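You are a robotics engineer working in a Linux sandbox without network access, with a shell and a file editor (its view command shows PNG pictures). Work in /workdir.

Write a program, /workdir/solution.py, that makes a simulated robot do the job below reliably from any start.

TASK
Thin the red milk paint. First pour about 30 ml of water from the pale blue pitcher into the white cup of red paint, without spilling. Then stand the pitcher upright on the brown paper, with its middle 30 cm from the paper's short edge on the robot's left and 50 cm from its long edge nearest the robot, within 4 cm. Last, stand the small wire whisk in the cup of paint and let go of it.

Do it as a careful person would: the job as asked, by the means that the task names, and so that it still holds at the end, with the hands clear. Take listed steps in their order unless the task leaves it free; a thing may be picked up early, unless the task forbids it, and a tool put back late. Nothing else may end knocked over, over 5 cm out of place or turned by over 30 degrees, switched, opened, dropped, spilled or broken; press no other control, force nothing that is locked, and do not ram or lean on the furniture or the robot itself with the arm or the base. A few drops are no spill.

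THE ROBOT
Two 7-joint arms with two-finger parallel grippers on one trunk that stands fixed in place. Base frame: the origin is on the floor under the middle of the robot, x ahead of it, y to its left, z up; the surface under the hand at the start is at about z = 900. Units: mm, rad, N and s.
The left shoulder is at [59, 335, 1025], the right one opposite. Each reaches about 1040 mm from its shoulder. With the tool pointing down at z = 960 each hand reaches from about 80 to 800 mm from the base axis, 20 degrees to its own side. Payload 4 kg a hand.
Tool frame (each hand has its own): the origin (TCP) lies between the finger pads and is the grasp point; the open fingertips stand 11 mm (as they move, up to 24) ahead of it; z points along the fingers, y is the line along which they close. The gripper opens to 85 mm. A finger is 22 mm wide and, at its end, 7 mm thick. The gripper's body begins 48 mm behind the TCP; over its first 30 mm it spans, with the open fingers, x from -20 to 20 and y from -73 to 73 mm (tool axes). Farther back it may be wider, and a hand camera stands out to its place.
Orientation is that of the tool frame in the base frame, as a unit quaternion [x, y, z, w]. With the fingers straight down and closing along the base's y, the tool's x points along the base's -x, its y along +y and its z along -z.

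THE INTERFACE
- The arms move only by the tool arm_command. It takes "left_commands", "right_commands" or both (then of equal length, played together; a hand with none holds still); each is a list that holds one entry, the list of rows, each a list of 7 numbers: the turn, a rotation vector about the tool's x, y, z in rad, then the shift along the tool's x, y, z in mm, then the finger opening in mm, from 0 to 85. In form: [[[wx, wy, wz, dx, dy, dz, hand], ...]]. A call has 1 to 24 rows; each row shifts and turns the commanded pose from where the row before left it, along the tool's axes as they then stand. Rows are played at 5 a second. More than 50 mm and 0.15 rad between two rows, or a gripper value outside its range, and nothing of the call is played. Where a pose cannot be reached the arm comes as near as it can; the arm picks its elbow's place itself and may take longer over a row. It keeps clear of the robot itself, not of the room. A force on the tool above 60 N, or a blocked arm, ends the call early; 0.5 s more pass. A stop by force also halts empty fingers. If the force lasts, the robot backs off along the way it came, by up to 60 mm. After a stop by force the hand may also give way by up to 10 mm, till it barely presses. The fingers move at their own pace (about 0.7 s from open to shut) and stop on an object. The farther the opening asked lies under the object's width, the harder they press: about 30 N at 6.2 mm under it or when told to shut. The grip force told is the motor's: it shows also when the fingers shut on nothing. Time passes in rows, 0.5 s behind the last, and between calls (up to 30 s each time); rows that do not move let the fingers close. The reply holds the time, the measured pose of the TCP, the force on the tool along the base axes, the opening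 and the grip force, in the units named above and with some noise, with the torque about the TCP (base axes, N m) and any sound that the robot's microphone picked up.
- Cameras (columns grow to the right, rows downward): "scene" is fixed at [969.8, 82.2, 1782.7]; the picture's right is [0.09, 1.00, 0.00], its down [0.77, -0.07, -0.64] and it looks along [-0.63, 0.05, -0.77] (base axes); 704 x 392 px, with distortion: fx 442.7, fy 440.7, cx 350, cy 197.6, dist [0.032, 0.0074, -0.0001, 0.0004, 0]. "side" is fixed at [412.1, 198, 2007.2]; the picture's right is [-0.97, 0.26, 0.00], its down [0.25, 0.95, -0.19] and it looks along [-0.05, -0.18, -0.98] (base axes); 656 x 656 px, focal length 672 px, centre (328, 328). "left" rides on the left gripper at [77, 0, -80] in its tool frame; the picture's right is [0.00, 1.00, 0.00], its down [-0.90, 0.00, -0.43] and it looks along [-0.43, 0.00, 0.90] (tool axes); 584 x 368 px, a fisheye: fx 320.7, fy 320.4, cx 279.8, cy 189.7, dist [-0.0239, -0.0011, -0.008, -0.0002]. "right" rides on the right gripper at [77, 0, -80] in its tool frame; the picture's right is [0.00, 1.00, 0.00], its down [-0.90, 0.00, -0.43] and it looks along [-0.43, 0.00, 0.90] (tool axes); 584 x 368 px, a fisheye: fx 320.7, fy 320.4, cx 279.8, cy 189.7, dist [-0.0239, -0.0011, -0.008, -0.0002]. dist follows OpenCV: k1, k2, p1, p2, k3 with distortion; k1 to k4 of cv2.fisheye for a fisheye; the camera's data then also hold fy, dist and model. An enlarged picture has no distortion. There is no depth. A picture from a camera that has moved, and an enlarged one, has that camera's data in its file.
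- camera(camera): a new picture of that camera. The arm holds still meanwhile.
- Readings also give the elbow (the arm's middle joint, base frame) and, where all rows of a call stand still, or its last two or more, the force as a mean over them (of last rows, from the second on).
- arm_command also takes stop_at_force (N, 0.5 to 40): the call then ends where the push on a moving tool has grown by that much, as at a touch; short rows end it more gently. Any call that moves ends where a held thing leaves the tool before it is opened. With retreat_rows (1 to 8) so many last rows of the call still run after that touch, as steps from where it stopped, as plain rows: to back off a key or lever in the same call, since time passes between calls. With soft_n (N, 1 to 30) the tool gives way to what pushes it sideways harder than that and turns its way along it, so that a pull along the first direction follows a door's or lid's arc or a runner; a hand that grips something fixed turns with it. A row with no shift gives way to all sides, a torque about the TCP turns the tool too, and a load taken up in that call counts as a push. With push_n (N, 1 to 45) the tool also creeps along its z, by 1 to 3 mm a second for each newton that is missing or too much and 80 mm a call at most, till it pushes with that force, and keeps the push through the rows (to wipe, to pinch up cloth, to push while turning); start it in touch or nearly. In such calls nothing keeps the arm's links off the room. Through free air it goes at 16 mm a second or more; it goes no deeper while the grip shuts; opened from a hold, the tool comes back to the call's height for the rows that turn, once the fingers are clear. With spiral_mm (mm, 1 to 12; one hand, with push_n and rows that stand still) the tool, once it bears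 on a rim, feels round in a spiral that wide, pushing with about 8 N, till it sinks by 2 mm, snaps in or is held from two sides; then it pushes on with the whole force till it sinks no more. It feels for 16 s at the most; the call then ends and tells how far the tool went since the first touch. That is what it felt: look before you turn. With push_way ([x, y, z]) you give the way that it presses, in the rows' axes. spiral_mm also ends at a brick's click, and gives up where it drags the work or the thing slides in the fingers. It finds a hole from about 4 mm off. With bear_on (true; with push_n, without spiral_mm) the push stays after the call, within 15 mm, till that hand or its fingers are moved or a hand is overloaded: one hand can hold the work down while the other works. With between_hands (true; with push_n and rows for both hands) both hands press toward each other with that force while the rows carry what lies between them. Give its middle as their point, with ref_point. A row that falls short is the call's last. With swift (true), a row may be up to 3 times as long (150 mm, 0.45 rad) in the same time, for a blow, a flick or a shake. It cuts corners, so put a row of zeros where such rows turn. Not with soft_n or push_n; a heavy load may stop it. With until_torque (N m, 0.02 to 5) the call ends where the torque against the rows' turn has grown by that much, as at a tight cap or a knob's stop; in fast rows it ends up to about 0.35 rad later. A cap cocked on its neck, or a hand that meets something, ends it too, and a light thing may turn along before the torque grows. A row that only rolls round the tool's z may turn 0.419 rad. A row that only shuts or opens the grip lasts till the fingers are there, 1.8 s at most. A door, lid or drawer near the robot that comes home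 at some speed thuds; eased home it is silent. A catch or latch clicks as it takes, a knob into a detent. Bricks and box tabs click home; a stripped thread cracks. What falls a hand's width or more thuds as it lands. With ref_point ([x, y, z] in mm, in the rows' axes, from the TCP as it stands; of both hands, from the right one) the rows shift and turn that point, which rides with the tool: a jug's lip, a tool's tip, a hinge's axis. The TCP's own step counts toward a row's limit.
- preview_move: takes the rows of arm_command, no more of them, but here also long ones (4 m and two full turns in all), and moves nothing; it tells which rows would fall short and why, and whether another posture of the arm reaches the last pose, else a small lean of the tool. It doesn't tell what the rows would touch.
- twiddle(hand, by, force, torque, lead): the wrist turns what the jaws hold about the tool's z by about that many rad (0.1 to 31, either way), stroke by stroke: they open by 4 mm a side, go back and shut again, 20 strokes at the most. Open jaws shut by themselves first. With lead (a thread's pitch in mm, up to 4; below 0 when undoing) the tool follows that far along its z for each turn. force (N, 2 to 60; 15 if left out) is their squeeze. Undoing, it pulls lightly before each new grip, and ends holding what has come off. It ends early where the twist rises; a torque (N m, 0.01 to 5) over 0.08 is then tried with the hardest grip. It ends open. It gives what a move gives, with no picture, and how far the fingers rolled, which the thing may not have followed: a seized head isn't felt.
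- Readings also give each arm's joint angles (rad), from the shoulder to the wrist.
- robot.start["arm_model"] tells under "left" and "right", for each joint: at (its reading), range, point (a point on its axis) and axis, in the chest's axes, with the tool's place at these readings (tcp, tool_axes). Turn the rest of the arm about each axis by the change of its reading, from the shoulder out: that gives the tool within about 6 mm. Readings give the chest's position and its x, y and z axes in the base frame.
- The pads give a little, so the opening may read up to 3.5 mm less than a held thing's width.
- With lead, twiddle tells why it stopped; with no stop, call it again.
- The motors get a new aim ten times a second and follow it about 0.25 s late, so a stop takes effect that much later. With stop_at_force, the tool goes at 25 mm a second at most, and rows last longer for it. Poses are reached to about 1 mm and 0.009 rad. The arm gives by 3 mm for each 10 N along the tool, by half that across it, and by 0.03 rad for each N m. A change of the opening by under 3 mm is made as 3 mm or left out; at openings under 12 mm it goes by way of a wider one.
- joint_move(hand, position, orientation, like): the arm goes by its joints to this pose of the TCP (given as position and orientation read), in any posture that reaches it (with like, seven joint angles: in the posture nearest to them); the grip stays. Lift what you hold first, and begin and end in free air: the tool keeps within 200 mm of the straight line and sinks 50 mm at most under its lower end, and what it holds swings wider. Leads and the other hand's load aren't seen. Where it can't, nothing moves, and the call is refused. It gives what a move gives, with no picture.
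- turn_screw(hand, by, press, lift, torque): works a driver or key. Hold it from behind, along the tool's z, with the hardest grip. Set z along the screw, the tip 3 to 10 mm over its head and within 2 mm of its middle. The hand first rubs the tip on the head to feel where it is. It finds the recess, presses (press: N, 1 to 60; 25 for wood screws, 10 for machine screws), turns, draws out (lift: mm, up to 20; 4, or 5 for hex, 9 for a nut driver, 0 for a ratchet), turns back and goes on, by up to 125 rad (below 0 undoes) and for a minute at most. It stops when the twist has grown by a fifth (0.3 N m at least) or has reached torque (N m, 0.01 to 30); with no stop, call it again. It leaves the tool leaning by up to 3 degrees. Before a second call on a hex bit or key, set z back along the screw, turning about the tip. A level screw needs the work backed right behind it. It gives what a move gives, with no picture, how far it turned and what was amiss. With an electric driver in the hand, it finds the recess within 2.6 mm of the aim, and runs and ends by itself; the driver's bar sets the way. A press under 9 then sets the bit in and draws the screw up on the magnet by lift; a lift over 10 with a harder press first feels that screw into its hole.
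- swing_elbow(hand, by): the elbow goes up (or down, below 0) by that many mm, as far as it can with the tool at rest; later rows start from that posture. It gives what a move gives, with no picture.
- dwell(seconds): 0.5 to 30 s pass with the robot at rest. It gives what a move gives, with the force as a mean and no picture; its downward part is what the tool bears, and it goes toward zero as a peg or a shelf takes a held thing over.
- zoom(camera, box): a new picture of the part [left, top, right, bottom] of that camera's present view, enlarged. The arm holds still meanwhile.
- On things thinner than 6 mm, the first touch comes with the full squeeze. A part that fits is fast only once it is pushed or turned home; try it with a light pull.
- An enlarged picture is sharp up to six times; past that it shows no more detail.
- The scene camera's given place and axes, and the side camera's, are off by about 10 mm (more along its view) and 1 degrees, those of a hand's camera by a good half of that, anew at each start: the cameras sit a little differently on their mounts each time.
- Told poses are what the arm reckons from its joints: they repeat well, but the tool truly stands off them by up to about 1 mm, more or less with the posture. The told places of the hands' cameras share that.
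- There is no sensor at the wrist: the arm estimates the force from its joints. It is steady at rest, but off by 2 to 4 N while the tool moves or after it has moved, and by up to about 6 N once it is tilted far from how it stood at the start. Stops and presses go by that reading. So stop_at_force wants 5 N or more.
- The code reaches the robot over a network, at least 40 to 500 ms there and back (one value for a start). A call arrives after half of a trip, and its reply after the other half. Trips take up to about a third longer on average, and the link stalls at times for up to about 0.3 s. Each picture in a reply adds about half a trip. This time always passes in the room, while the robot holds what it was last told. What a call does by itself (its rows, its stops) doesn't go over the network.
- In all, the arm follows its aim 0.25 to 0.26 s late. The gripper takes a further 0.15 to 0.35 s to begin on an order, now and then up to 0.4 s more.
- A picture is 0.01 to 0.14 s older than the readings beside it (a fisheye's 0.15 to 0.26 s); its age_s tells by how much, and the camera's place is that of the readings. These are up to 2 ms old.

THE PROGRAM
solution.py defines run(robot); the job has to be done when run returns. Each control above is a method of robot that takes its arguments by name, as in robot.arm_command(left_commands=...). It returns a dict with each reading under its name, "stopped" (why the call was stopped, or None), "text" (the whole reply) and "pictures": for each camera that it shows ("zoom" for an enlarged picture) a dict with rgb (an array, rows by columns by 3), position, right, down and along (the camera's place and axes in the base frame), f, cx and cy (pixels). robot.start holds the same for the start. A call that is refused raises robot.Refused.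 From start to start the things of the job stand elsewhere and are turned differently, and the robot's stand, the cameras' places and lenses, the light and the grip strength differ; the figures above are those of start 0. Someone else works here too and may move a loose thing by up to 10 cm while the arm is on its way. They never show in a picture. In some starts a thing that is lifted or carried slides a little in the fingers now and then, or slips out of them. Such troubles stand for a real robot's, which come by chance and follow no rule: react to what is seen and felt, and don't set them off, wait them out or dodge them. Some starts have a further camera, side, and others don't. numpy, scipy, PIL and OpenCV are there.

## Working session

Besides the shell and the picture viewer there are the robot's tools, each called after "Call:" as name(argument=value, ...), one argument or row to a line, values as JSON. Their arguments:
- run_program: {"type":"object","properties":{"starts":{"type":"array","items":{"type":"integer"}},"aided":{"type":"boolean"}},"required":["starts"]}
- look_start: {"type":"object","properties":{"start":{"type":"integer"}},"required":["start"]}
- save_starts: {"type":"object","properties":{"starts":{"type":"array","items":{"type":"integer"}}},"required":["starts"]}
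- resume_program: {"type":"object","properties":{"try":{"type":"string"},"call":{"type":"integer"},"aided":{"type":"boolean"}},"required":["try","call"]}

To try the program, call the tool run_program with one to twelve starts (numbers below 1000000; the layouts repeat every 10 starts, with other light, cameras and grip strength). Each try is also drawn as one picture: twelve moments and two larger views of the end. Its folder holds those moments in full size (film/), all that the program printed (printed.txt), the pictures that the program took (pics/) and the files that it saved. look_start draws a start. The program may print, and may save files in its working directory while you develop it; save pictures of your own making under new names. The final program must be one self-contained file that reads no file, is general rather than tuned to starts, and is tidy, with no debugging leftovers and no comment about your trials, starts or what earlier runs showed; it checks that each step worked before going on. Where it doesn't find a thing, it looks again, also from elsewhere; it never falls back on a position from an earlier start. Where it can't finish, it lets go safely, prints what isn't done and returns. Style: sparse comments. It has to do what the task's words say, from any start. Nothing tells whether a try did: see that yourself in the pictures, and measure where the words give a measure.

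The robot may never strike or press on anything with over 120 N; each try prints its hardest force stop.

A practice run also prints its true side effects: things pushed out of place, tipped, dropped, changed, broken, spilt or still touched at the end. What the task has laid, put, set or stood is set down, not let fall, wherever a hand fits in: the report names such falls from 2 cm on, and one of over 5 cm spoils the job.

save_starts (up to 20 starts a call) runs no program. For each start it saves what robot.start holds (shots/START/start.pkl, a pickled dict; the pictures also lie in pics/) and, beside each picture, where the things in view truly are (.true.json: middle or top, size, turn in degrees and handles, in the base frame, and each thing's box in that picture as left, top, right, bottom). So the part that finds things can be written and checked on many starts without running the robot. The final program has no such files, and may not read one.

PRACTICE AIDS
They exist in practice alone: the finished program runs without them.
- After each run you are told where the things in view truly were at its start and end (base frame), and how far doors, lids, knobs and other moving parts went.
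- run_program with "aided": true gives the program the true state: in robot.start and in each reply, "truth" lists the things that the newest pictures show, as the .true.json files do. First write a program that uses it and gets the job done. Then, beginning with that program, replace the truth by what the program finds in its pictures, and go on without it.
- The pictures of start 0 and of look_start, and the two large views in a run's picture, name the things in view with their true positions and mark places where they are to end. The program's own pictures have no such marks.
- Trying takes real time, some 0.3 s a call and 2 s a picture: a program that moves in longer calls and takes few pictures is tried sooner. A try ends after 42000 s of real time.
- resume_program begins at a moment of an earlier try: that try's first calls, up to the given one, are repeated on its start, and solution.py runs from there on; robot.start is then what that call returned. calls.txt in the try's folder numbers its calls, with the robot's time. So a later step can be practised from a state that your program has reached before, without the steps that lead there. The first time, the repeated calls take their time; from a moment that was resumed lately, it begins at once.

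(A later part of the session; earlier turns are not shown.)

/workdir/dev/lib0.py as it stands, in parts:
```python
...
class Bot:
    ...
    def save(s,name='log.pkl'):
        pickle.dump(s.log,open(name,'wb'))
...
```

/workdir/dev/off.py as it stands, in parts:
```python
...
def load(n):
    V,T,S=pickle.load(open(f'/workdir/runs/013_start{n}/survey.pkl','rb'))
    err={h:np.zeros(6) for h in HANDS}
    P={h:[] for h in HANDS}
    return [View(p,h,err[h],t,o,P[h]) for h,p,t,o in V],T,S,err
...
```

```bash
cd /workdir && sed -n 1,330p src/e_job.py
```

```text
# ---------------------------------------------------------------- the job

# Where the hand cameras go to see the table: hand, camera place, point looked at, roll in degrees.
STATIONS = [("right", (400, -40, 1300), (380, -170), 110), ("right", (300, -200, 1350), (280, -170), 130),
            ("right", (370, -200, 1360), (420, -160), 180), ("right", (400, -400, 1310), (400, -200), -110),
            ("right", (430, -620, 1250), (450, -380), -110),
            ("left", (420, 450, 1310), (480, 270), 110), ("left", (400, 230, 1360), (520, 230), 180),
            ("left", (400, 70, 1300), (480, 260), -110), ("left", (300, 400, 1350), (450, 400), 180)]
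ASIDE = np.array([-90, 150, 0])
PRESS_N = 20.0
RELIEF = 20.0  # how far the pressing hand rises to be free of the cup
ML_PER_MM = 7.1
ML_PER_RAD = 1100.0  # what the pitcher gives in the end for a tilt past the brink
ML_AHEAD = 14.0  # the tilt is set for this much more than is wanted, to keep the stream brisk
ML_LATE = 2.0  # what still runs out as the pitcher is tipped back
DRAIN_S = 3.5
# A still, a stirred and a churning surface: ml that it reads too low, its scatter, and the odds that it looks uneven.
SURFACES = np.array([[0, 1, 0.04], [4, 2, 0.1], [11, 5.5, 0.6]])


class Gauge:
    """Tells by the liquid's edge on the cup's far wall how much has come into the cup."""

    def __init__(self, body, hand, cup, bearing):
        self.body, self.hand, self.cup = body, hand, cup
        self.facing = bearing + np.pi + rad(np.arange(-45, 46, 9.0))
        wall = place_of(cup) + 48 * heading(self.facing)
        self.box = body.look(hand).box_round(np.r_[wall + 22 * UP, wall + 64 * UP], 15)
        view = body.zoom(hand, self.box)
        rough = np.median(paint_levels(view, cup, self.facing, np.full(len(wall), 22.0), 40))
        self.base = paint_levels(view, cup, self.facing, np.full(len(wall), rough - 5), 10)
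        if abs(np.median(self.base) - rough) > 2 or np.median(np.abs(np.diff(self.base))) > 1.2:
            raise Again("the paint's level is not to be seen")

    def read(self):
        """Millilitres added, and whether the surface is uneven."""
        levels = paint_levels(self.body.zoom(self.hand, self.box), self.cup, self.facing, self.base - 4, 15)
        added = (levels - self.base) * ML_PER_MM
        return np.median(added), np.median(np.abs(added - np.median(added))) > 2.5


class Stream:
    """Reckons what has left the pitcher for many guesses at its brink and pace, and weighs them by the gauge."""

    def __init__(self):
        self.brink, self.pace, self.churns = combinations(rad(np.arange(52, 88, 0.05)), np.linspace(-0.4, 0.4, 5), [0, 1])
        self.misfit = 0.5 * ((self.brink - rad(66)) / rad(6)) ** 2 + 0.5 * (self.pace / 0.2) ** 2 + 1.2 * self.churns
        self.out = np.zeros(len(self.brink))
        self.since = self.tilt = 0.0
        self.pauses = 0

    def after(self, seconds):
        due = np.maximum(ML_PER_RAD * (self.tilt - self.brink) - self.out, 0)
        return self.out + due * (1 - np.exp(-seconds * np.exp(self.pace) / DRAIN_S))

    def tilted(self, now, tilt):
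        self.out, self.since, self.tilt = self.after(now - self.since), now, tilt

    def weigh(self, seconds, reading, uneven):
        unseen, scatter, odds = SURFACES[(self.tilt > self.brink - rad(0.6)) * (1 + self.churns)].T
        off = (self.after(seconds) - unseen - reading) / scatter
        self.misfit += np.log(scatter * (1 + off ** 2) / (odds if uneven else 1 - odds))

    def settle(self, amount):
        either_way = self.misfit.reshape(-1, 2).min(1).repeat(2)
        self.misfit = 0.3 * either_way + 1.2 * self.churns + 0.5 * ((self.out - amount) / 2) ** 2
        self.out[:] = amount
        self.pauses += 1

    def likely(self, values, share=0.5):
        order = np.argsort(values)
        weights = np.cumsum(np.exp(self.misfit.min() - self.misfit[order]))
        return values[order[np.searchsorted(weights, share * weights[-1])]]


class Job:
    def __init__(self, robot):
        self.body = Body(robot)
        self.fixed = Room(180.0)
        self.at, self.stand = {}, None
        self.worker, self.holder = HANDS
        self.held = self.taken = self.grip = self.width = self.tilt = self.hold = self.unloaded = None
        self.poured, self.misses = 0.0, collections.Counter()

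    # ------------------------------------------------------------ getting about

    def room(self, hand, *left_out):
        """What this hand has to keep off; without a hand, neither arm is in it."""
        room = self.fixed.beside(self.body.frame, np.full(len(self.body.frame), 48))
        if hand:
            room = room.beside(self.body.balls(other(hand)), BALL_RADII)
        for name in self.at.keys() - {self.held, *left_out}:
            room = room.including(name, self.at[name])
        return room

    def travel(self, hand, ways):
        """Goes by the joints to the entry posture of the best way that can be got to; gives that way, or None."""
        body, arm, room = self.body, self.body.arms[hand], self.room(hand)
        t = np.linspace(0, 1, 10)[:, None, None]
        ways = Ways(ways, cost=ways.cost + 0.04 * norm(ways.entry - body.joints(hand))).best(8)
        for k, goal in enumerate(ways.entry):
            start = body.joints(hand)
            vias = (start + goal) / 2 + arm.rng.normal(size=(80, 7)) * np.linspace(0, 0.7, 80)[:, None]
            vias = np.clip(vias, arm.low + 0.1, arm.high - 0.1)
            balls = arm.balls(np.r_[start + t * (vias - start), vias + t * (goal - vias)].reshape(-1, 7))
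            gaps = np.minimum(arm.own_gap(balls), room.gap(balls[:, 3:], BALL_RADII[3:]) - 10).reshape(20, -1)
            need = np.minimum(30, np.minimum(gaps[0, 0] + 6 * np.arange(20), gaps[-1, 0] + 6 * np.arange(20)[::-1]) - 3)
            clear = np.flatnonzero((gaps >= need[:, None]).all(0))
            if len(clear):
                via = vias[clear[0]]
                if clear[0] == 0 and body.jump(hand, goal) or all(
                        body.jump(hand, q) for q in ((start + via) / 2, via, (via + goal) / 2, goal)):
                    return ways(k)
        return None

    def visit(self, hand, poses):
        arm = self.body.arms[hand]
        q, _ = arm.postures(poses, self.body.joints(hand), max(8, 72 // len(poses)))
        return self.travel(hand, Ways(entry=q, ease=ease_of(arm, q, self.room(hand), 85), cost=np.zeros(len(q)))) is not None

    def rest(self, hand):
        place = [300, 1.25 * self.body.arms[hand].shoulder[1], TABLE + 340]
        return self.visit(hand, pose(place, about("z", rad(np.arange(0, 360, 45.0))) @ about("y", np.pi)))

    def move(self, hand, waypoints, step, **options):
        """A move that is stopped is taken back to the last waypoint passed."""
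        passed = np.concatenate([self.body.tool(hand)[None], np.reshape(waypoints, (-1, 4, 4))])
        stopped = self.body.follow(hand, waypoints, step, **options)
        self.check_grip()
        if stopped:
            distances = norm(place_of(passed) - place_of(self.body.tool(hand)))
            self.body.follow(hand, passed[max(distances.argmin() - 1, 0)], 8, turn=0.04)
            raise Again(f"the {hand} arm stopped: {stopped}")

    def withdraw(self, hand, by):
        tool = self.body.tool(hand) @ pose([0, 0, -by])
        self.body.follow(hand, [tool, shifted(tool, 40 * UP)], 12)

    # ------------------------------------------------------------ looking

    def look_from(self, hand, eye, target, rolls):
        poses = camera_poses(np.array(eye, float), np.r_[target[:2], TABLE], rad(rolls))
        return [self.body.look(hand)] if self.visit(hand, poses) else []

    def look_over_table(self, hands, shift=(0, 0, 0)):
        views = []
        for hand in hands:
            self.body.set_fingers(hand, 0)
            for _, eye, target, roll in (station for station in STATIONS if station[0] == hand):
                views += self.look_from(hand, np.add(eye, shift), target, roll + np.array([-12, 0, 12]))
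            self.rest(hand)
        return views

    def survey(self):
        views = []
        for shift in ((0, 0, 0), (70, 40, -20), (-50, -50, 30)):
            views += self.look_over_table(HANDS, shift)
            calibrate(views, self.body.mount_error)
            found = {name: find(views) for name, find in FIND.items()}
            self.at, self.stand = {name: T for name, T in found.items() if T is not None}, find_stand(views)
            if len(self.at) == len(found) and self.stand is not None:
                break
        missing = [name for name in ("pitcher", "cup") if name not in self.at] + ["paper"] * (self.stand is None)
        if missing:
            raise Trouble("did not find the " + ", the ".join(missing))
        self.fixed = Room(height_map(views, self.at))
        if place_of(self.at["pitcher"])[1] < place_of(self.at["cup"])[1]:
            self.holder, self.worker = HANDS

    def search(self, hand, name, near):
        """Looks for a thing round a place, and then over the whole table."""
        shoulder = self.body.arms[hand].shoulder * [1, 1, 0]
        out = (near - shoulder) * [1, 1, 0]
        eyes = shoulder + min(norm(out), 440) * heading(np.arctan2(out[1], out[0]) + np.array([-0.3, 0, 0.3])) + (TABLE + 400) * UP
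        self.body.set_fingers(hand, 0)
        views = [view for eye in eyes for view in self.look_from(hand, eye, near, np.arange(0, 360, 30.0))]
        T = FIND[name](views) if views else None
        if T is None:
            T = FIND[name](self.look_over_table([h for h in HANDS if self.hold is None or h != self.holder]))
        if T is None:
            raise Trouble(f"did not find the {name}")
        self.at[name] = T

    def confirm(self, hand, name):
        """A last look before a touch; small errors are taken up, and a thing that has been moved is sought anew."""
        before = self.at[name]
        T = REFIND[name]([self.body.look(hand)], before)
        if T is None or norm(place_of(T) - place_of(before)) > 12:
            self.withdraw(hand, 40)
            self.body.shift(hand, 50 * UP, 20)
            self.search(hand, name, place_of(before))
            raise Again(f"the {name} was not where it had been seen")
        self.at[name] = T

    # ------------------------------------------------------------ holding the cup

    def rated_holds(self, jug):
        """Ways to hold the cup, rated by the room they leave for pouring from this pitcher and for the whisk."""
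        body, cup, arm, holder = self.body, self.at["cup"], self.body.arms[self.worker], self.body.arms[self.holder]
        near = body.joints(self.worker)
        if self.hold is None:
            ways = holds(holder, body.joints(self.holder), cup, self.room(None, "cup", "pitcher").including("pitcher", jug))
        else:
            ways = Ways(q=body.joints(self.holder)[None], bearing=self.hold.bearing[None], ease=np.ones(1), cost=np.zeros(1))
        room = self.room(None, "pitcher")
        options = pours(arm, grasps(arm, near, "pitcher", jug, room), jug, cup, self.room(None, "pitcher", "cup"))
        options = options.best(200, np.c_[options.index, wrap(options.yaw) * 8, options.postures[:, -1, [2, 4]] > 0])
        ways = leaving_room(ways, holder, arm, "pitcher", options)
        return self.rated_for_whisk(ways).best(8)

    def rated_for_whisk(self, ways):
        if "whisk" not in self.at:
            return ways
        arm, room = self.body.arms[self.worker], self.room(None, "pitcher", "whisk")
        options = dips(arm, grasps(arm, self.body.joints(self.worker), "whisk", self.at["whisk"], room), self.at["whisk"], self.at["cup"], room)
        options = options.best(150, np.c_[options.index, options.handle * 8, options.roll * 2])
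        return leaving_room(ways, self.body.arms[self.holder], arm, "whisk", options)

    def hold_cup(self, ways):
        """The light cup is held down by its rim while things go into it."""
        body, hand = self.body, self.holder
        if body.opening(hand) < 80:
            body.set_fingers(hand, 85)
        way = self.travel(hand, ways)
        if way is None:
            raise Again("found no way to the cup")
        self.move(hand, [way.ready], 25)
        self.confirm(hand, "cup")
        self.move(hand, [shifted(pressing(self.at["cup"], way.bearing, way.pitch), 24 * UP)], 15)
        self.confirm(hand, "cup")
        self.hold = way
        self.move(hand, [shifted(pressing(self.at["cup"], way.bearing, way.pitch), 5 * UP)], 6)
        body.wait(0.5)
        self.unloaded = body.force(hand)[2]
        self.press()

    def press(self):
        for _ in range(22):
            if self.body.force(self.holder)[2] - self.unloaded > PRESS_N - 2:
                return self.body.bear_down(self.holder, PRESS_N + self.unloaded)
            self.body.shift(self.holder, -1.5 * UP, 2)
        self.free_cup()
        self.search(self.holder, "cup", place_of(self.at["cup"]))
        raise Again("did not feel the cup")

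    def keep_pressing(self):
        if self.body.force(self.holder)[2] - self.unloaded < PRESS_N - 6:
            self.press()

    def free_cup(self, risen=False):
        if self.hold is not None:
            bearing, self.hold = self.hold.bearing, None
            if not risen:
                self.body.shift(self.holder, RELIEF * UP, 4)
            tool = self.body.tool(self.holder)
            self.body.follow(self.holder, [shifted(tool, 8 * UP + 45 * heading(bearing)), shifted(tool, 90 * UP + 70 * heading(bearing))], 10)

    # ------------------------------------------------------------ taking and carrying

    def grasps_of(self, name):
        hand = self.worker
        if self.held == name:
            return Ways(index=np.zeros(1), q=self.body.joints(hand)[None], grip=self.grip[None], ease=np.ones(1), cost=np.zeros(1))
        return grasps(self.body.arms[hand], self.body.joints(hand), name, self.at[name], self.room(hand, name), self.misses[name])

    def pose_of(self, name):
        return self.body.tool(self.worker) @ inv(self.grip) if self.held == name else self.at[name]

    def planned(self, name, plan, relay=True):
        """Takes the thing, if it is not yet in the hand, in a way that suits the plan; gives the best way on from there."""
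        if self.held != name:
            ways = plan(self.grasps_of(name), self.at[name])
            for _ in range(2):
                if ways.top < 0.4:
                    ways = max(ways, plan(self.grasps_of(name), self.at[name]), key=lambda ways: ways.top)
            aside = self.spare_spot(self.stand + ASIDE)
            if name == "pitcher" and relay and ways.top < -1 and norm(place_of(self.at[name]) - aside) > 60:
                self.put_jug(self.planned(name, self.placing_at(aside), False))
                raise Again("the pitcher had to be moved first")
            self.take(name, ways.best(20, ways.entry * 3))
        ways = plan(self.grasps_of(name), self.pose_of(name))
        if ways.top < -1:
            self.put_back()
            raise Again(f"found no way on with the {name}")
        return ways.best(1)(0)

    def close_in(self, name, grip):
        """Brings the open fingers round a thing, looking on the way; tells whether they got there."""
        for back in (GRIPS[name].back, 50):
            self.move(self.worker, [self.at[name] @ grip @ pose([0, 0, -back])], 20)
            self.confirm(self.worker, name)
        goal = self.at[name] @ grip
        self.body.follow(self.worker, [goal], 5, stop_at_force=9)
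        return norm(place_of(self.body.tool(self.worker)) - place_of(goal)) < 6

    def take(self, name, ways):
        body, hand, sizes = self.body, self.worker, GRIPS[name]
        way = self.travel(hand, ways)
        if way is None:
            if name == "pitcher":
                self.slide_jug()
            raise Again(f"found no way to the {name}")
        body.set_fingers(hand, sizes.open)
        if self.close_in(name, way.grip):
            body.set_fingers(hand, sizes.held + 12)
            body.set_fingers(hand, 0)
            self.held = name
            self.grip = self.taken = inv(self.at[name]) @ body.tool(hand)
            self.width = body.opening(hand)
            self.move(hand, [shifted(body.tool(hand), 22 * UP)], 5)
        if self.held is None:
            self.misses[name] += 1
            self.lost(name, place_of(self.at[name]))
        if name == "pitcher":
            self.level_jug()

    def check_grip(self):
        if self.held and abs(self.body.opening(self.worker) - GRIPS[self.held].held) > 0.15 * GRIPS[self.held].held + 3:
            self.lost(self.held, place_of(self.pose_of(self.held)))

    def lost(self, name, near):
        """Lets what the hand has missed or lost come to rest, and looks for it."""
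        self.held = None
        self.at[name] = pose(np.r_[near[:2], place_of(self.at[name])[2]], axes_of(self.at[name]))
        self.body.wait(1)
        self.body.set_fingers(self.worker, GRIPS[name].open)
        self.withdraw(self.worker, 80)
        self.body.wait(4)
```

```bash
cd /workdir && sed -n 330,614p src/e_job.py
```

```text
        self.body.wait(4)
        self.search(self.worker, name, near)
        raise Again(f"the {name} is not in the hand")

    def see_grip(self):
        """Finds how the pitcher hangs in the fingers: most likely as it was taken, else as it was last, or swung."""
        view, tool = self.body.look(self.worker), self.body.tool(self.worker)
        guesses = [(self.taken, 0.4, 0.0)] + [(self.grip @ pose(R=about("y", swing)), 1.0, 0.06 + 0.4 * abs(swing))
                                              for swing in rad([0, -10, 10, -20, 20])]
        best = 0.68
        for grip, looseness, doubt in guesses:
            shape = [carry(inv(grip), part) for part in JUG]
            T, share = fit_shape([view], "blue", shape, tool, looseness * np.array([5, 2, 6, 0.06, 0.15, 0.06]))
            if share - doubt > best:
                best, self.grip = share - doubt, grip @ inv(T) @ tool

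    def mind_grip(self, strictly=True):
        """A pitcher that has slid in the fingers is set down, to be taken anew; unless strictly, only if it can be at once."""
        slide = inv(self.taken) @ self.grip
        slid = norm(place_of(slide)) > 10 or norm(rotvec(axes_of(slide))) > rad(11) or self.width - self.body.opening(self.worker) > 2.5
        if slid and (strictly or self.place_below() is not None):
            self.put_back(soon=True)
            raise Again("the pitcher slid in the fingers")

    def place_below(self):
        """Where the pitcher in the hand can be stood at once and taken again, or None."""
        T, now = self.at["pitcher"], self.pose_of("pitcher")
        if norm(place_of(now) - place_of(T)) < 50 and norm(turn_between(now, T)) < 0.5:
            return T
        below = np.r_[carry(now, JUG_CENTRE[None])[0, :2], TABLE]
        T = pose(self.spare_spot(below, np.inf), about("z", angles_of(now)[0]))
        route = Ways(path=blend(now, T, 5)[None], ease=np.ones(1), cost=np.zeros(1))
        ways = carried(self.body.arms[self.worker], self.grasps_of("pitcher"), route, self.room(self.worker), "pitcher", 80)
        return T if norm(place_of(T) - below) < 50 and len(ways.ease) else None

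    def level_jug(self):
        self.see_grip()
        self.mind_grip()
        self.move(self.worker, [shifted(self.at["pitcher"], CARRY_HEIGHT * UP) @ self.grip], 6, turn=0.04)

    def carry_jug(self, route, strictly):
        """In stages, with a look at the grip after each."""
        for to_go, stage in zip((2, 1, 0), np.array_split(route, 3)):
            self.move(self.worker, stage @ self.grip, 22, turn=0.08, ease=True)
            self.see_grip()
            if strictly or to_go:
                self.mind_grip(strictly)

    def set_down(self, T):
        """Lowers what is held till the table takes it, and lets go."""
        body, hand, name = self.body, self.worker, self.held
        self.move(hand, [shifted(T, 8 * UP) @ self.grip], 12, turn=0.08)
        body.follow(hand, [shifted(T, -14 * UP) @ self.grip], 2, stop_at_force=8)
        self.held, self.at[name] = None, T
        body.set_fingers(hand, GRIPS[name].held + 10)
        body.set_fingers(hand, GRIPS[name].open)

    def leave_jug(self, T):
        self.set_down(T)
        self.back_off_jug()

    def back_off_jug(self):
        self.body.follow(self.worker, [self.body.tool(self.worker) @ pose([0, 0, -70])], 10)
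        self.confirm(self.worker, "pitcher")
        self.withdraw(self.worker, 10)

    def put_jug(self, way):
        self.carry_jug(way.path[1:-1], strictly=False)
        self.leave_jug(way.path[-1])

    def placing_at(self, spot):
        return lambda ways, jug: placings(self.body.arms[self.worker], ways, jug, spot, self.room(self.worker, "pitcher"))

    def spare_spot(self, near, within=570):
        """A free place on the paper for the pitcher, not too far from the shoulder."""
        spots = self.stand + np.stack(combinations(np.arange(-380, 121, 20.0), np.arange(-500, 221, 20.0), 0), -1)
        free = self.room(self.worker, "pitcher").gap(spots[:, None] + 110 * UP, np.zeros(1)) > 108
        reach = norm((spots - self.body.arms[self.worker].shoulder)[:, :2])
        return spots[(norm(spots - near) + 1e3 * ~free + 3 * np.maximum(reach - within, 0)).argmin()]

    def put_back(self, soon=False):
        if self.held is None:
            return
        T, now = self.at[self.held], self.pose_of(self.held)
        if self.held == "pitcher":
            below = self.place_below()
            if below is T or soon and below is not None:
                return self.leave_jug(below)
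            near, aside = self.spare_spot(place_of(now)), self.spare_spot(self.stand + ASIDE)
            for spot in [near] * soon + [aside, place_of(T), near]:
                ways = self.placing_at(spot)(self.grasps_of("pitcher"), now).best(1)
                if len(ways.ease):
                    return self.put_jug(ways(0))
        self.move(self.worker, [shifted(self.body.tool(self.worker), 70 * UP), shifted(T, 90 * UP) @ self.grip], 15, turn=0.06)
        self.set_down(T)
        self.withdraw(self.worker, 80)

    def slide_jug(self):
        """A pitcher that cannot be lifted where it stands is drawn nearer by its handle."""
        body, hand, seen = self.body, self.worker, self.at["pitcher"]
        way = self.travel(hand, slides(body.arms[hand], body.joints(hand), seen, self.room(hand, "pitcher")))
        if way is None:
            return
        body.set_fingers(hand, 50)
        if self.close_in("pitcher", way.grip):
            body.set_fingers(hand, 26)
            body.set_fingers(hand, 0)
            if body.opening(hand) > 8:
                path = self.at["pitcher"] @ inv(seen) @ way.path
                body.follow(hand, path @ way.grip, 6, turn=0.04, ease=True)
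                self.at["pitcher"] = path[norm(place_of(path @ way.grip) - place_of(body.tool(hand))).argmin()]
            body.set_fingers(hand, 50)
        self.back_off_jug()

    def turn_jug(self, merit):
        """Stands the pitcher another way round, if that makes for a much better pour."""
        plan = self.placing_at(self.spare_spot(self.stand + ASIDE))
        ways = plan(self.grasps_of("pitcher"), self.at["pitcher"])
        if max(ways.top, merit) < -1:
            self.slide_jug()
            raise Again("the pitcher was out of reach")
        ends = ways.best(7, wrap(angles_of(ways.path[:, -1])[0]) / rad(60))
        merits = [self.rated_holds(T).top + 0.3 * own for T, own in zip(ends.path[:, -1], ends.merit)]
        if max(merits, default=-9) > merit + 0.35:
            yaw = angles_of(ends.path[np.argmax(merits), -1])[0]

            def turned(ways, jug):
                ways = plan(ways, jug)
                return ways(np.abs(wrap(angles_of(ways.path[:, -1])[0] - yaw)) < rad(10))

            self.put_jug(self.planned("pitcher", turned))
            return True
        return False

    # ------------------------------------------------------------ the three steps

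    def pour(self):
        body, arm = self.body, self.body.arms[self.worker]
        if self.held is None:
            ways = self.rated_holds(self.at["pitcher"])
            if ways.top < -0.05 and self.turn_jug(ways.top):
                ways = self.rated_holds(self.at["pitcher"])
            if self.hold is not None and ways.top < -1:
                self.free_cup()
                self.rest(self.holder)
                raise Again("the hand on the cup leaves no room to pour")
            if self.hold is None:
                if body.tool(self.worker)[2, 3] < TABLE + 300:
                    self.rest(self.worker)
                self.hold_cup(ways)
        way = self.planned("pitcher", lambda ways, jug: pours(arm, ways, jug, self.at["cup"], self.room(self.worker, "pitcher", "cup")))
        self.carry_jug(way.path[1:1 - len(TILTS)], strictly=True)
        self.keep_pressing()
        self.meter(way.yaw)

    def tip(self, yaw, tilt, speed):
        path = pouring(self.at["cup"], yaw, np.linspace(self.tilt, tilt, 5)) @ self.grip
        self.tilt = tilt
        self.move(self.worker, path[1:], 15, turn=speed, start=path[0])

    def meter(self, yaw):
        """Lets water run, tips back and reads the level at rest, till enough is in."""
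        self.tilt, before, start = FIRST_TILT, self.poured, DRY_TILT
        self.move(self.worker, [pouring(self.at["cup"], yaw, self.tilt) @ self.grip], 5, turn=0.02)
        gauge, stream = Gauge(self.body, self.holder, self.at["cup"], self.hold.bearing), Stream()
        try:
            while self.poured < POUR_ML - 6:
                self.tip(yaw, start, 0.03)
                self.trickle(yaw, gauge, stream, POUR_ML - before)
                reached = self.tilt
                self.tip(yaw, reached - rad(10), 0.06)
                self.body.wait(2.5)
                stream.settle(np.median([gauge.read()[0] for _ in range(3)]))
                self.poured = before + stream.likely(stream.out)
                start = min(reached, stream.likely(stream.brink + stream.out / ML_PER_RAD, 0.1))
        except Again:
            self.poured = max(self.poured, before + stream.likely(stream.after(1)))
            raise
        finally:
            if self.held:
                self.tip(yaw, FIRST_TILT, 0.04)

    def trickle(self, yaw, gauge, stream, wanted):
        """Tilts on and reads the gauge by turns; returns when enough is on its way, or to let churning paint come to rest."""
        beat = 1.0
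        while self.tilt < MOST_TILT + rad(10):
            now = self.body.now["time"]
            stream.tilted(now, angles_of(self.pose_of("pitcher"))[1])
            stream.weigh(beat / 2, *gauge.read())
            if stream.likely(stream.churns) and stream.pauses < 2 and stream.likely(stream.after(beat)) < wanted / 2:
                return stream.tilted(now + beat, 0.0)
            for delay in np.arange(0, 0.8 * beat, 0.1):
                if stream.likely(stream.after(beat + delay)) > wanted - ML_LATE:
                    time.sleep(delay)
                    return stream.tilted(now + beat + delay, 0.0)
            aim = stream.likely(stream.brink, 0.3) + (wanted + ML_AHEAD) / ML_PER_RAD
            self.tip(yaw, self.tilt + np.clip(aim - stream.tilt, rad(0.03), rad(1.05)), 0.03)
            beat = self.body.now["time"] - now
        raise Trouble("the pitcher gives no more water")

    def stand_jug(self):
        inward = unit((self.body.arms[self.worker].shoulder - self.stand) * [1, 1, 0])
        aim = self.stand + 8 * inward

        def plan(ways, jug):
            first = self.placing_at(aim)(ways, jug)
            return first if first.top > 0.1 else self.placing_at(aim + 12 * inward)(ways, jug)

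        def off():
            return self.held or norm(carry(self.at["pitcher"], JUG_MIDDLE[None])[0] - aim) > 22

        if off():
            self.put_jug(self.planned("pitcher", plan))
        if off():
            raise Again("the pitcher stands off its place")

    def stand_whisk(self):
        body, hand, arm = self.body, self.worker, self.body.arms[self.worker]
        if "whisk" not in self.at:
            self.search(hand, "whisk", place_of(self.at["cup"]))

        def plan(ways, whisk):
            ways = dips(arm, ways, whisk, self.at["cup"], self.room(hand, "whisk"))
            return ways(handle_clears(ways.handle, self.hold.bearing))

        if self.held is None and (self.hold is None or plan(self.grasps_of("whisk"), self.at["whisk"]).top < -1):
            ways = self.rated_for_whisk(holds(body.arms[self.holder], body.joints(self.holder), self.at["cup"], self.room(None, "cup")))
            if not (ways.leaves > -1).any():
                self.search(hand, "whisk", place_of(self.at["whisk"]))
                raise Again("found no way to take the whisk")
            self.free_cup()
            self.rest(hand)
            self.hold_cup(ways(ways.leaves > -1))
        way = self.planned("whisk", plan)
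        self.move(hand, way.path[:-2] @ self.grip, 22)
        self.keep_pressing()
        ran = body.let_go_at(hand, way.path[-2:] @ self.grip, GRIPS["whisk"].open, 40, RELIEF)
        if not body.asked[hand]:
            self.move(hand, way.path[-3] @ self.grip, 8)
            raise Again("the whisk did not go in")
        self.held = None
        del self.at["whisk"]
        if not ran:
            body.follow(hand, [way.path[-1] @ self.grip @ pose([0, 0, -40])], 12)
        self.free_cup(risen=ran)
        self.withdraw(hand, 30)
        body.set_fingers(hand, 70)
        _, share = fit_shape([body.look(hand)], "red", WHISK_HANDLE, way.path[-1], [8, 12, 8, 0, 0.15, 0.15])
        if share < 0.3:
            self.search(hand, "whisk", place_of(self.at["cup"]))
            raise Again("the whisk did not stay in the cup")

    def clear_off(self):
        self.put_back()
        self.rest(self.worker)
        self.free_cup()
        self.rest(self.holder)


def attempt(step, tries=8):
    for left in range(tries - 1, -1, -1):
        try:
            return step()
        except Again as why:
            if not left:
                raise
            print(f"Trying again: {why}.")


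def run(robot):
    job = Job(robot)
    steps = {"find the things": job.survey, "pour the water": job.pour,
             "stand the pitcher on its place": job.stand_jug, "stand the whisk in the cup": job.stand_whisk}
    try:
        for name, step in list(steps.items()):
            attempt(step)
            del steps[name]
    except Exception as why:
        print(f"Stopped: {why}. Not done: {'; '.join(steps)}.")
    try:
        attempt(job.clear_off, 2)
    except Exception as why:
        print(f"Could not clear the hands: {why}.")
    if not steps:
        print(f"Done, with about {job.poured:.0f} ml poured.")
```

```bash
cd /workdir && ls runs/050_start193/film runs/050_start193/pics | tail -40; ls dev
```

```text
130_zoom.json
130_zoom.png
132_zoom.json
132_zoom.png
134_zoom.json
134_zoom.png
136_zoom.json
136_zoom.png
139_zoom.json
139_zoom.png
141_zoom.json
141_zoom.png
143_zoom.json
143_zoom.png
145_zoom.json
145_zoom.png
147_zoom.json
147_zoom.png
149_zoom.json
149_zoom.png
153_zoom.json
153_zoom.png
154_zoom.json
154_zoom.png
155_zoom.json
155_zoom.png
158_left.json
158_left.png
161_left.json
161_left.png
163_left.json
163_left.png
170_left.json
170_left.png
175_left.json
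175_left.png
178_left.json
178_left.png
189_left.json
189_left.png
build.sh
churn.pkl
e1.py
e10.py
e11.py
e12.py
e13.py
e14.py
e15.py
e16.py
e2.py
e3.py
e4.py
e5.py
e6.py
e7.py
e8.py
e9.py
e9lib.py
errs.pkl
g904.png
halo.py
joblib.py
kin.py
lib0.py
lm.py
logm.py
m.png
m1.png
m2.png
m3.png
mc.py
mc1.py
mc_a.txt
mc_b.txt
mc_c.txt
mk.sh
mkvar.py
mock.py
mont.py
off.py
par.py
pours.pkl
quiet.py
rec.py
resume.py
rooms.pkl
rooms2.pkl
sc_a.png
sc_b.png
show.sh
strip_176.png
strip_182.png
strip_187.png
strips.png
sum2.sh
summ.py
survey.pkl
t1.py
t10.py
t11.py
t12.py
t13.py
t14.py
t15.py
t16.py
t17.py
t18.py
t19.py
t2.py
t20.py
t21.py
t22.py
t23.py
t24.py
t25.py
t26.py
t27.py
t28.py
t29.py
t3.py
t30.py
t31.py
t32.py
t33.py
t34.py
t35.py
t36.py
t37.py
t38.py
t39.py
t4.py
t40.py
t41.py
t42.py
t43.py
t44.py
t45.py
t46.py
t47.py
t48.py
t49.py
t5.py
t50.py
t51.py
t52.py
t53.py
t54.py
t55.py
t56.py
t57.py
t58.py
t59.py
t6.py
t60.py
t61.py
t62.py
t63.py
t64.py
t65.py
t66.py
t67.py
t68.py
t69.py
t7.py
t70.py
t71.py
t72.py
t73.py
t74.py
t75.py
t76.py
t77.py
t8.py
t9.py
truthlib.py
var.sh
x0.py
x1.py
x10.py
x2.py
x3.py
x4.py
x5.py
x6.py
x7.py
x8.py
x9.py
xb.sh
```

```bash
cd /workdir && ls runs/050_start193/film; python3 - <<'E'
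from PIL import Image, ImageDraw
import json
d='runs/050_start193/pics/'
names=['158_left','161_left','163_left','170_left','175_left','178_left','189_left']
W=Image.new('RGB',(584*3,368*3))
for i,n in enumerate(names):
    im=Image.open(d+n+'.png').convert('RGB'); ImageDraw.Draw(im).text((5,5),n,fill='yellow')
    W.paste(im,(584*(i%3),368*(i//3)))
    j=json.load(open(d+n+'.json')); print(n,{k:j[k] for k in ('position','along')})
W.save('dev/m193.png')
E
```

```text
00_0s.png
01_23s.png
02_39s.png
03_91s.png
04_108s.png
05_130s.png
06_150s.png
07_182s.png
08_214s.png
09_252s.png
10_281s.png
11_329s.png
158_left {'position': [220.5, 59.6, 1174.8], 'along': [-0.3952, -0.6466, -0.6524]}
161_left {'position': [389.8, 109.1, 1149.8], 'along': [-0.0523, -0.5954, -0.8017]}
163_left {'position': [590.0, 103.1, 1116.6], 'along': [-0.0993, -0.581, -0.8078]}
170_left {'position': [595.9, 99.8, 1103.9], 'along': [-0.1003, -0.5635, -0.82]}
175_left {'position': [314.6, -97.0, 1117.4], 'along': [-0.3568, 0.0343, -0.9335]}
178_left {'position': [319.7, -99.0, 1058.2], 'along': [-0.3554, 0.0362, -0.934]}
189_left {'position': [270.6, -122.8, 1113.2], 'along': [-0.8411, -0.3814, -0.3837]}
```

View /workdir/dev/m193.png

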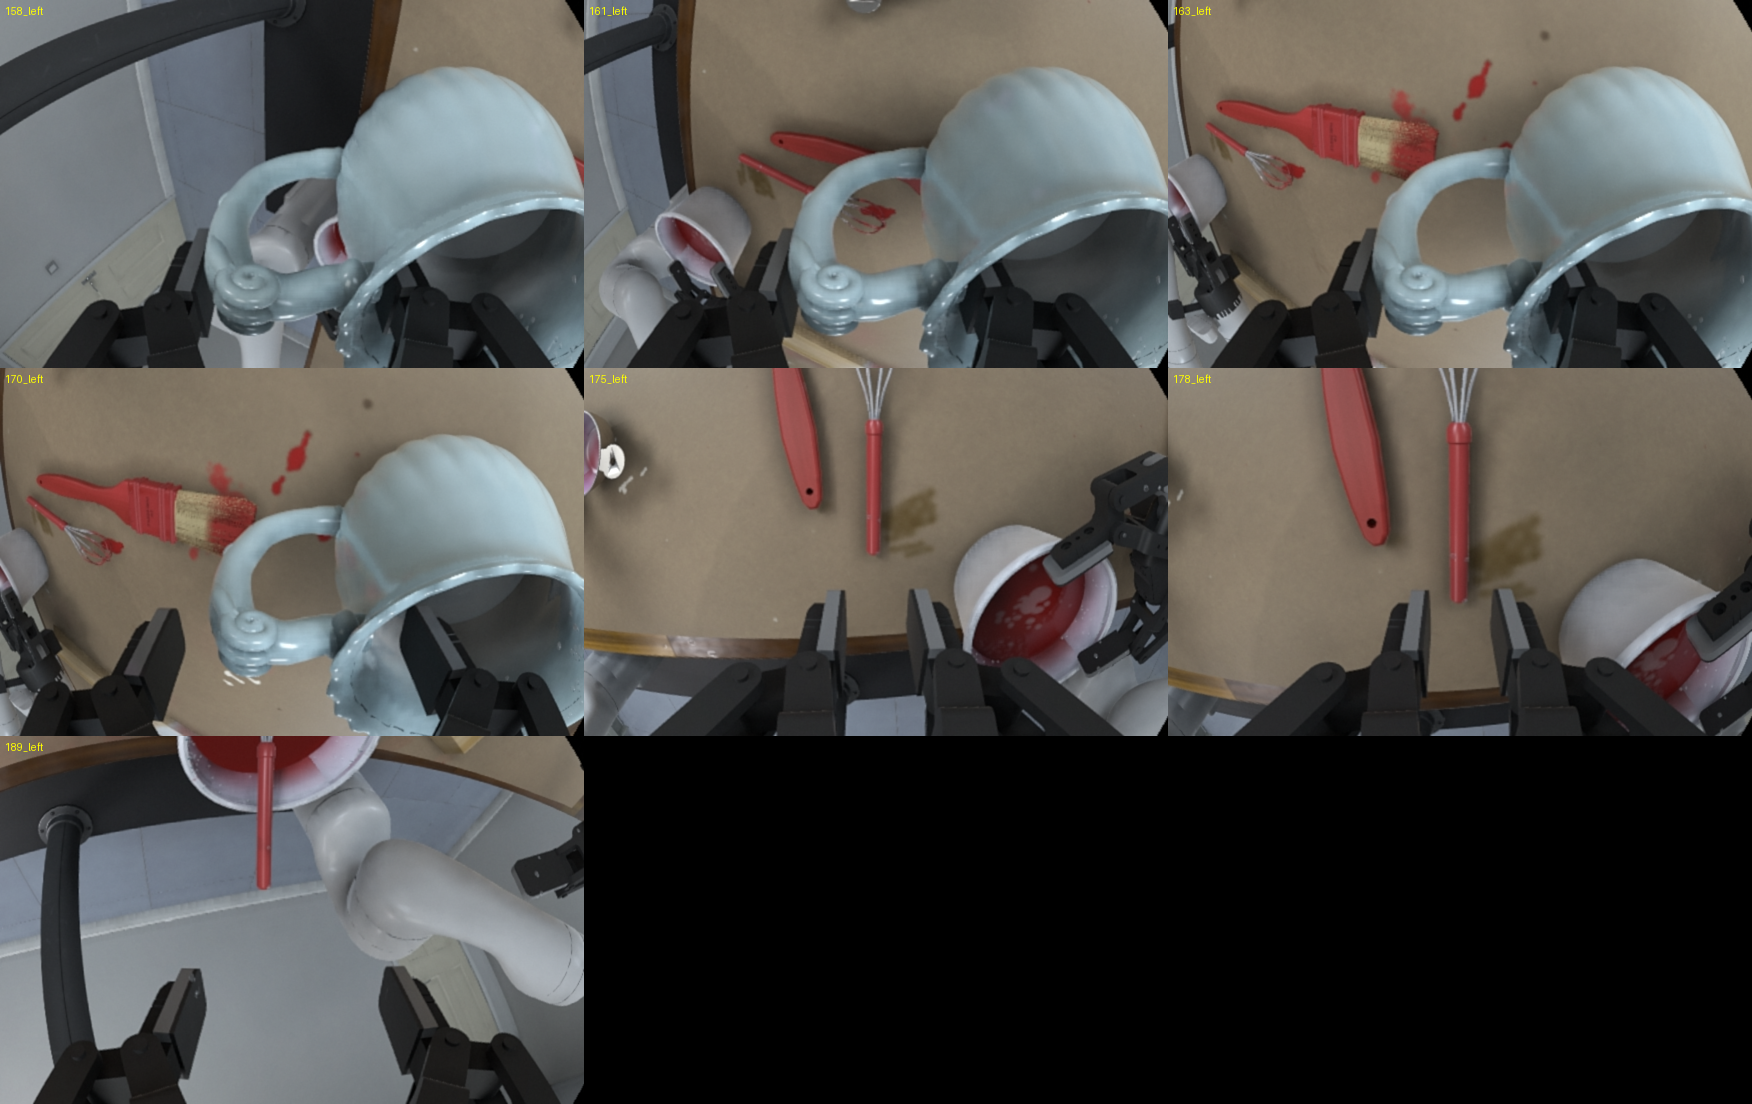

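```bash
cd /workdir && cat src/d_plan.py
```

```text
# ---------------------------------------------------------------- planning

BALLS = {
    "pitcher": np.array([[0, 0, 66, 65], [0, 0, 110, 50], [48, 0, 131, 15], [65, 0, 142, 7]]
                        + [[*p, 26] for p in np.r_[ring(33, 26)[::6], ring(42, 48)[::6]]]
                        + [[*p, 10] for p in ring(46, 136)[::5]] + [[*p, 11] for p in JUG_HANDLE]),
    "cup": np.array([[*p, 24] for p in np.r_[ring(38, 55)[::4], ring(28, 22)[::8]]]),
    "whisk": np.array([[-38, 0, 0, 7], [-12, 0, 0, 7], [14, 0, 0, 7], [40, 0, 0, 7], [72, 0, 0, 12], [104, 0, 0, 17.0]])}
Grip = collections.namedtuple("Grip", "open held back")
GRIPS = {"pitcher": Grip(85, 60, 80), "whisk": Grip(25, 10, 110)}
CARRY_HEIGHT = 18.0
JUG_CENTRE = np.array([0, 0, 55.0])
FIRST_TILT, DRY_TILT, MOST_TILT = rad([38, 57, 78])
TILTS = np.linspace(FIRST_TILT, MOST_TILT, 5)


def angles_of(T):
    """Heading and downward tilt of a pose's x."""
    return np.arctan2(-T[..., 0, 1], T[..., 1, 1]), np.arctan2(-T[..., 2, 0], T[..., 2, 2])


def jug_grip(side, lean):
    """The tool in the pitcher's frame: one finger in the neck, the other behind the handle."""
    down = np.array([[0, side, 0], [side, 0, 0], [0, 0, -1.0]]).T
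    return pose([-76.5, 0, 117], about("y", rad(15)) @ down @ about("y", lean))


def pinch(place, side, lean):
    """The tool in a thing's frame: from above, with a finger on each side of its handle."""
    return pose(place, about("y", -lean) @ np.diag([side, -side, -1.0]))


def pouring(cup, yaw, tilt):
    """The pitcher's pose at a tilt, with its lip toward the cup's middle and its belly clear of the rim."""
    yaw, tilt = np.broadcast_arrays(yaw, tilt)
    back = np.interp(np.degrees(tilt), [30, 45, 60], [42, 19, 13])
    high = np.interp(np.degrees(tilt), [30, 45, 60, 75], [165, 133, 108, 102])
    R = about("z", yaw) @ about("y", tilt)
    return pose(place_of(cup) - heading(yaw) * back[..., None] + high[..., None] * UP - R @ JUG_LIP, R)


def pressing(cup, bearing, pitch):
    """The tool that comes from this bearing and lays its open fingers on the cup's rim."""
    R = about("z", bearing + np.pi) @ about("y", pitch) @ np.array([[0, 0, 1], [0, -1, 0], [1, 0, 0.0]]).T
    return pose(place_of(cup) + CUP_RIM * UP + 24 * heading(bearing) + R @ [11, 0, -2], R)


def whisk_in_cup(cup, bearing, roll, above=0.0):
    """The whisk with its wires on the cup's bottom and its handle on the rim, or on its way there."""
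    R = about("z", bearing + np.pi) @ about("y", rad(41 if above else 37.5)) @ about("x", roll)
    return pose(place_of(cup) + (20.5 + above) * UP - max(26 - above / 3, 0) * heading(bearing) - R @ WHISK_HEAD, R)


class Room:
    """Distances to whatever stands on the table, from a map of heights and from balls."""
    CELL = 10.0
    LOW = np.array([60.0, -700.0, TABLE])
    SHAPE = (92, 150, 30)

    def __init__(self, heights):
        self.balls, self.radii = np.array([[0, 0, -9e3]]), np.zeros(1)
        solid = np.arange(self.SHAPE[2]) * self.CELL <= np.broadcast_to(heights, self.SHAPE[:2])[..., None]
        self.field = ndimage.distance_transform_edt(~solid).astype(np.float32) * self.CELL

    @classmethod
    def floor(cls):
        return cls.LOW + np.stack(np.meshgrid(*map(np.arange, cls.SHAPE[:2]), 0, indexing="ij"), -1)[:, :, 0] * cls.CELL

    def beside(self, balls, radii):
        room = copy.copy(self)
        room.balls, room.radii = np.r_[self.balls, balls], np.r_[self.radii, radii]
        return room

    def including(self, name, T):
        return self.beside(carry(T, BALLS[name][:, :3]), BALLS[name][:, 3])

    def gap(self, points, radii):
        at = (points - self.LOW) / self.CELL
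        inside = np.clip(at, 0, np.array(self.SHAPE) - 1)
        distance = ndimage.map_coordinates(self.field, np.moveaxis(inside, -1, 0), order=1)
        standing = (np.hypot(distance, norm(at - inside) * self.CELL) - radii).min(-1)
        return np.minimum(standing, gap_between(points, radii, self.balls, self.radii))

    def gap_of(self, name, T):
        return self.gap(carry(T, BALLS[name][:, :3]), BALLS[name][:, 3])


class Ways(dict):
    """Ways to do a step, as arrays with one entry for each way. Ease below 0 is unfit, 1 is ample."""
    __getattr__ = dict.__getitem__

    def __call__(self, index):
        return Ways({key: value[index] for key, value in self.items()})

    @property
    def merit(self):
        return np.sqrt(np.maximum(self.ease, 0)) - self.cost

    @property
    def top(self):
        return self.merit[self.ease > 0].max(initial=-2)

    def best(self, count, kind=None):
        """The best that are fit; only one of each kind, if kinds are given."""
        order = np.argsort(-self.merit)
        order = order[self.ease[order] > 0]
        if kind is not None:
            order = order[np.sort(np.unique(np.round(kind[order]), axis=0, return_index=True)[1])]
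        return self(order[:count])

    def times(self, options):
        """Each of these ways with each of the options."""
        i, j = combinations(np.arange(len(self.ease)), np.arange(len(options.ease)))
        a, b = self(i), options(j)
        return Ways({**a, **b}, ease=np.minimum(a.ease, b.ease), cost=a.cost + b.cost)


def combinations(*lists):
    return [grid.ravel() for grid in np.meshgrid(*lists, indexing="ij")]


def ease_of(arm, q, room, opening, fingers=True):
    """How well a posture keeps off joint limits, full stretch and obstacles."""
    balls = arm.balls(q, opening)
    keep = np.ones(len(BALL_RADII), bool)
    keep[:3], keep[FINGERS] = False, fingers
    return np.min([(arm.slack(q) - 0.08) / 0.25, (np.abs(q[:, 3]) - 0.2) / 0.4, (arm.own_gap(balls) - 25) / 50,
                   (room.gap(balls[:, keep], BALL_RADII[keep]) - 8) / 30, np.ones(len(q))], 0)


def track(arm, q, ease, paths, room, opening, fingers=True):
    """Follows tool paths (ways x steps) as the arm would; gives the postures and each way's least ease."""
    postures, q, ease = np.zeros(paths.shape[:2] + (7,)), q.copy(), ease.copy()
    for step in range(paths.shape[1]):
        live = np.flatnonzero(ease > 0)
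        if len(live):
            new, reached = arm.solve(paths[live, step], q[live], 4)
            reached &= np.abs(new - q[live]).max(1) < 0.9
            ease[live] = np.minimum(ease[live], np.where(reached, ease_of(arm, new, room, opening, fingers), -1))
            q[live] = new
        postures[:, step] = q
    return postures, ease


def approaches(arm, near, work, ready, cost, room, opening, tries=60):
    """Ways to the work poses: by the joints to an entry posture, then straight to ready and on to the work."""
    q, i = arm.postures(work, near, tries)
    work, ready, low = work[i], ready[i], np.arange(len(i)) % 3 == 2
    inward = unit((arm.shoulder - place_of(ready)) * [1, 1, 0])
    entry = shifted(ready, np.where(low[:, None], 5 * UP + 25 * inward, 50 * UP + 30 * inward))
    paths = np.concatenate([work[None], blend(work, ready, 3), blend(ready, entry, 1)]).swapaxes(0, 1)
    postures, ease = track(arm, q, np.ones(len(q)), paths, room, opening, False)
    return Ways(index=i, q=q, entry=postures[:, -1], approach=postures, ready=ready, ease=ease, cost=cost[i] + 0.1 * low)


def grasps(arm, near, name, T, room, misses=0):
    if name == "pitcher":
        side, lean = combinations([1, -1], rad([0, -13, 13, -19, 19]))
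        grips, cost = np.array(list(map(jug_grip, side, lean))), (lean / rad(22)) ** 4
    else:
        side, lean, roll = combinations([1, -1], rad([0, 20, -18]), rad([0, -15, 15]))
        along = (-27, -35, -18)[misses % 3]
        grips = pose(R=about("x", roll)) @ [pinch([along, 0, 17 + 15 * abs(r)], s, l) for s, l, r in zip(side, lean, roll)]
        cost = 1.2 * lean ** 2 + 0.2 * (lean < 0) + 2 * np.abs(roll)
    ways = approaches(arm, near, T @ grips, T @ grips @ pose([0, 0, -GRIPS[name].back]), cost, room, GRIPS[name].open)
    ways["grip"] = grips[ways.index]
    return ways.best(110, np.c_[ways.index, ways.q[:, [0, 2, 4]] * 3])


def holds(arm, near, cup, room):
    bearing, pitch = combinations(rad(np.arange(0, 360, 10.0)), rad([8, 16]))
    work = pressing(cup, bearing, pitch)
    ways = approaches(arm, near, work, shifted(work, 70 * UP + 50 * heading(bearing)), 4 * pitch ** 2, room, 85, 10)
    ways.update(bearing=bearing[ways.index], pitch=pitch[ways.index])
    return ways.best(90, np.c_[ways.index, ways.q[:, 4] > 0, ways.q[:, 2] > 0])


def jug_routes(start, ends, swing, bow, room, steps=14):
    """Pitcher paths that turn by swing and bow sideways; between their ends they are upright and as low as can be."""
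    t = np.arange(steps + 1) / steps
    (yaw, first), (_, last) = angles_of(start), angles_of(ends)
    leaving, arriving = ramp(t, 0.55, 0.2), ramp(t, 0.45, 0.8)
    R = about("z", yaw + np.outer(swing, np.minimum(t / 0.9, 1))) @ about("y", first * leaving + np.outer(last, arriving))
    a, b = carry(start, JUG_CENTRE[None]), carry(ends, JUG_CENTRE[None])
    places = a + (b - a) * t[:, None] + np.cross(UP, unit(b - a)) * np.outer(bow, np.sin(np.pi * t))[..., None]
    low = TABLE + CARRY_HEIGHT + JUG_CENTRE[2]
    places[..., 2] = low + np.maximum(a[..., 2] - low, 0) * leaving + np.maximum(b[..., 2] - low, 0) * arriving
    paths = pose(places - R @ JUG_CENTRE, R)
    lifts = np.array([0, 15, 30, 45, 60.0])
    clear = [room.gap_of("pitcher", shifted(paths, lift * UP)) > 12 for lift in lifts[:-1]]
    lift = lifts[np.argmax(clear + [np.ones_like(clear[0])], 0)]
    lift[:, [0, -1]] *= np.c_[first + 0 * last, last] < rad(20)
    lift[:, 1:-1] = ndimage.maximum_filter1d(lift, 3, axis=1)[:, 1:-1]
    paths = shifted(paths, lift[..., None] * UP)
    return Ways(path=paths, swing=swing, ease=np.minimum(room.gap_of("pitcher", paths[:, 1:-1]).min(1) / 10, 1),
                cost=lift.mean(1) / 200 + np.abs(bow) / 2000 + np.abs(swing) / 40)


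SWINGS, BOWS = combinations(rad(np.arange(-300, 301, 12.0)), [0, -90, 90, -180, 180])


def carried(arm, ways, routes, room, name, back):
    """Each grasp with each route that the arm can follow and then draw back from; in batches, to spare memory."""
    found = []
    for batch in np.array_split(np.arange(len(ways.ease)), len(ways.ease) // 5 + 1):
        both = ways(batch).times(routes)
        tools = both.path @ both.grip[:, None]
        tools = np.concatenate([tools, tools[:, -1:] @ pose([0, 0, -back])], 1)
        postures, ease = track(arm, both.q, both.ease, tools, room, GRIPS[name].held)
        found.append(Ways(both, postures=postures, ease=ease)(ease > 0))
    return Ways({key: np.concatenate([part[key] for part in found]) for key in found[0]})


def pours(arm, ways, jug, cup, room):
    yaw = angles_of(jug)[0] + SWINGS
    tipping = pouring(cup, yaw[:, None], TILTS)
    routes = jug_routes(jug, tipping[:, 0], SWINGS, BOWS, room.including("cup", cup))
    routes.update(yaw=yaw, path=np.concatenate([routes.path, tipping[:, 1:]], 1),
                  ease=np.minimum(routes.ease, room.gap_of("pitcher", tipping).min(1) / 10))
    return carried(arm, ways, routes.best(200), room.including("cup", cup), "pitcher", 0)


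def placings(arm, ways, jug, spot, room):
    turned = about("z", angles_of(jug)[0] + SWINGS)
    ends = pose(spot - turned @ JUG_MIDDLE, turned)
    routes = jug_routes(jug, ends, SWINGS, BOWS, room)
    routes["path"] = np.concatenate([routes.path, ends[:, None]], 1)
    return carried(arm, ways, routes.best(200), room, "pitcher", 65)


def slides(arm, near, jug, room):
    """Ways to pinch the pitcher's handle and slide it over the table to where it is easily taken."""
    side, lean = combinations([1, -1], rad([-40, -20, 0, 25, 50]))
    grips = np.array([pinch([-90, 0, 135], *option) for option in zip(side, lean)])
    work = jug @ grips
    ways = approaches(arm, near, work, work @ pose([0, 0, -80]), 0.2 * lean ** 2, room.including("pitcher", jug), 50)
    ways["grip"] = grips[ways.index]
    inward = arm.shoulder - place_of(jug)
    length, bearing, swing = combinations([60, 120], np.arctan2(inward[1], inward[0]) + rad([-50, 0, 50]), rad([-60, -30, 0, 30, 60]))
    ends = pose(place_of(jug) + length[:, None] * heading(bearing), axes_of(jug) @ about("z", swing))
    paths = blend(jug, ends, 5).swapaxes(0, 1)
    merits = np.array([grasps(arm, near, "pitcher", end, room).top for end in ends])
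    ease = np.minimum(room.gap_of("pitcher", shifted(paths, CARRY_HEIGHT * UP)).min(1) / 4 - 3, 1)
    routes = Ways(path=paths, ease=ease, cost=length / 800 + np.abs(swing) / 8 - merits)
    return carried(arm, ways.best(40, np.c_[ways.index, ways.q[:, [0, 2, 4]] * 1.5]), routes, room, "pitcher", 80)


def dips(arm, ways, whisk, cup, room):
    bearing, roll = combinations(rad(np.arange(0, 360, 15.0)), rad([0, -25, 25, -50, 50]))
    lifted = shifted(whisk, 130 * UP)
    over, *inside = [whisk_in_cup(cup, bearing, roll, above) for above in (123, 63, 15, 0)]
    paths = np.concatenate([[lifted + 0 * over], blend(lifted, over, 8), inside]).swapaxes(0, 1)
    ease = np.minimum(room.gap_of("whisk", paths[:, :-2]).min(1) / 12, 1)
    routes = Ways(handle=bearing, roll=roll, path=paths, ease=ease, cost=0.15 * roll ** 2)
    return carried(arm, ways.best(24, np.c_[ways.index, ways.q[:, [0, 2, 4]] * 1.5]), routes, room, "whisk", 60)


def handle_clears(handle, bearing):
    return np.abs(wrap(handle - bearing)) > rad(112)


def leaving_room(ways, holder, worker, name, options):
    """Adds to each hold's cost what it takes from the other arm's best way with that thing."""
    balls = holder.balls(ways.q)[:, 3:]
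    postures = np.concatenate([options.approach[:, ::2], options.postures], 1)
    path = options.path[:, :-2] if name == "whisk" else options.path
    links = worker.balls(postures.reshape(-1, 7), GRIPS[name].held)[:, 5:].reshape(len(postures), postures.shape[1] * 20, 3)
    thing = carry(path, BALLS[name][:, :3]).reshape(len(path), path.shape[1] * len(BALLS[name]), 3)
    swept = np.concatenate([links, thing], 1)
    radii = np.r_[np.tile(BALL_RADII[5:] + 8, postures.shape[1]), np.tile(BALLS[name][:, 3], path.shape[1])]
    merits = np.zeros(len(balls))
    for k, own in enumerate(balls):
        ease = np.minimum(options.ease, gap_between(swept, radii, own, BALL_RADII[3:]) / 22)
        if name == "whisk":
            ease[~handle_clears(options.handle, ways.bearing[k])] = -1
        merits[k] = Ways(options, ease=ease).top
    return Ways(ways, leaves=merits, cost=ways.cost + (1 - merits) * (1 if name == "pitcher" else 0.4))
```

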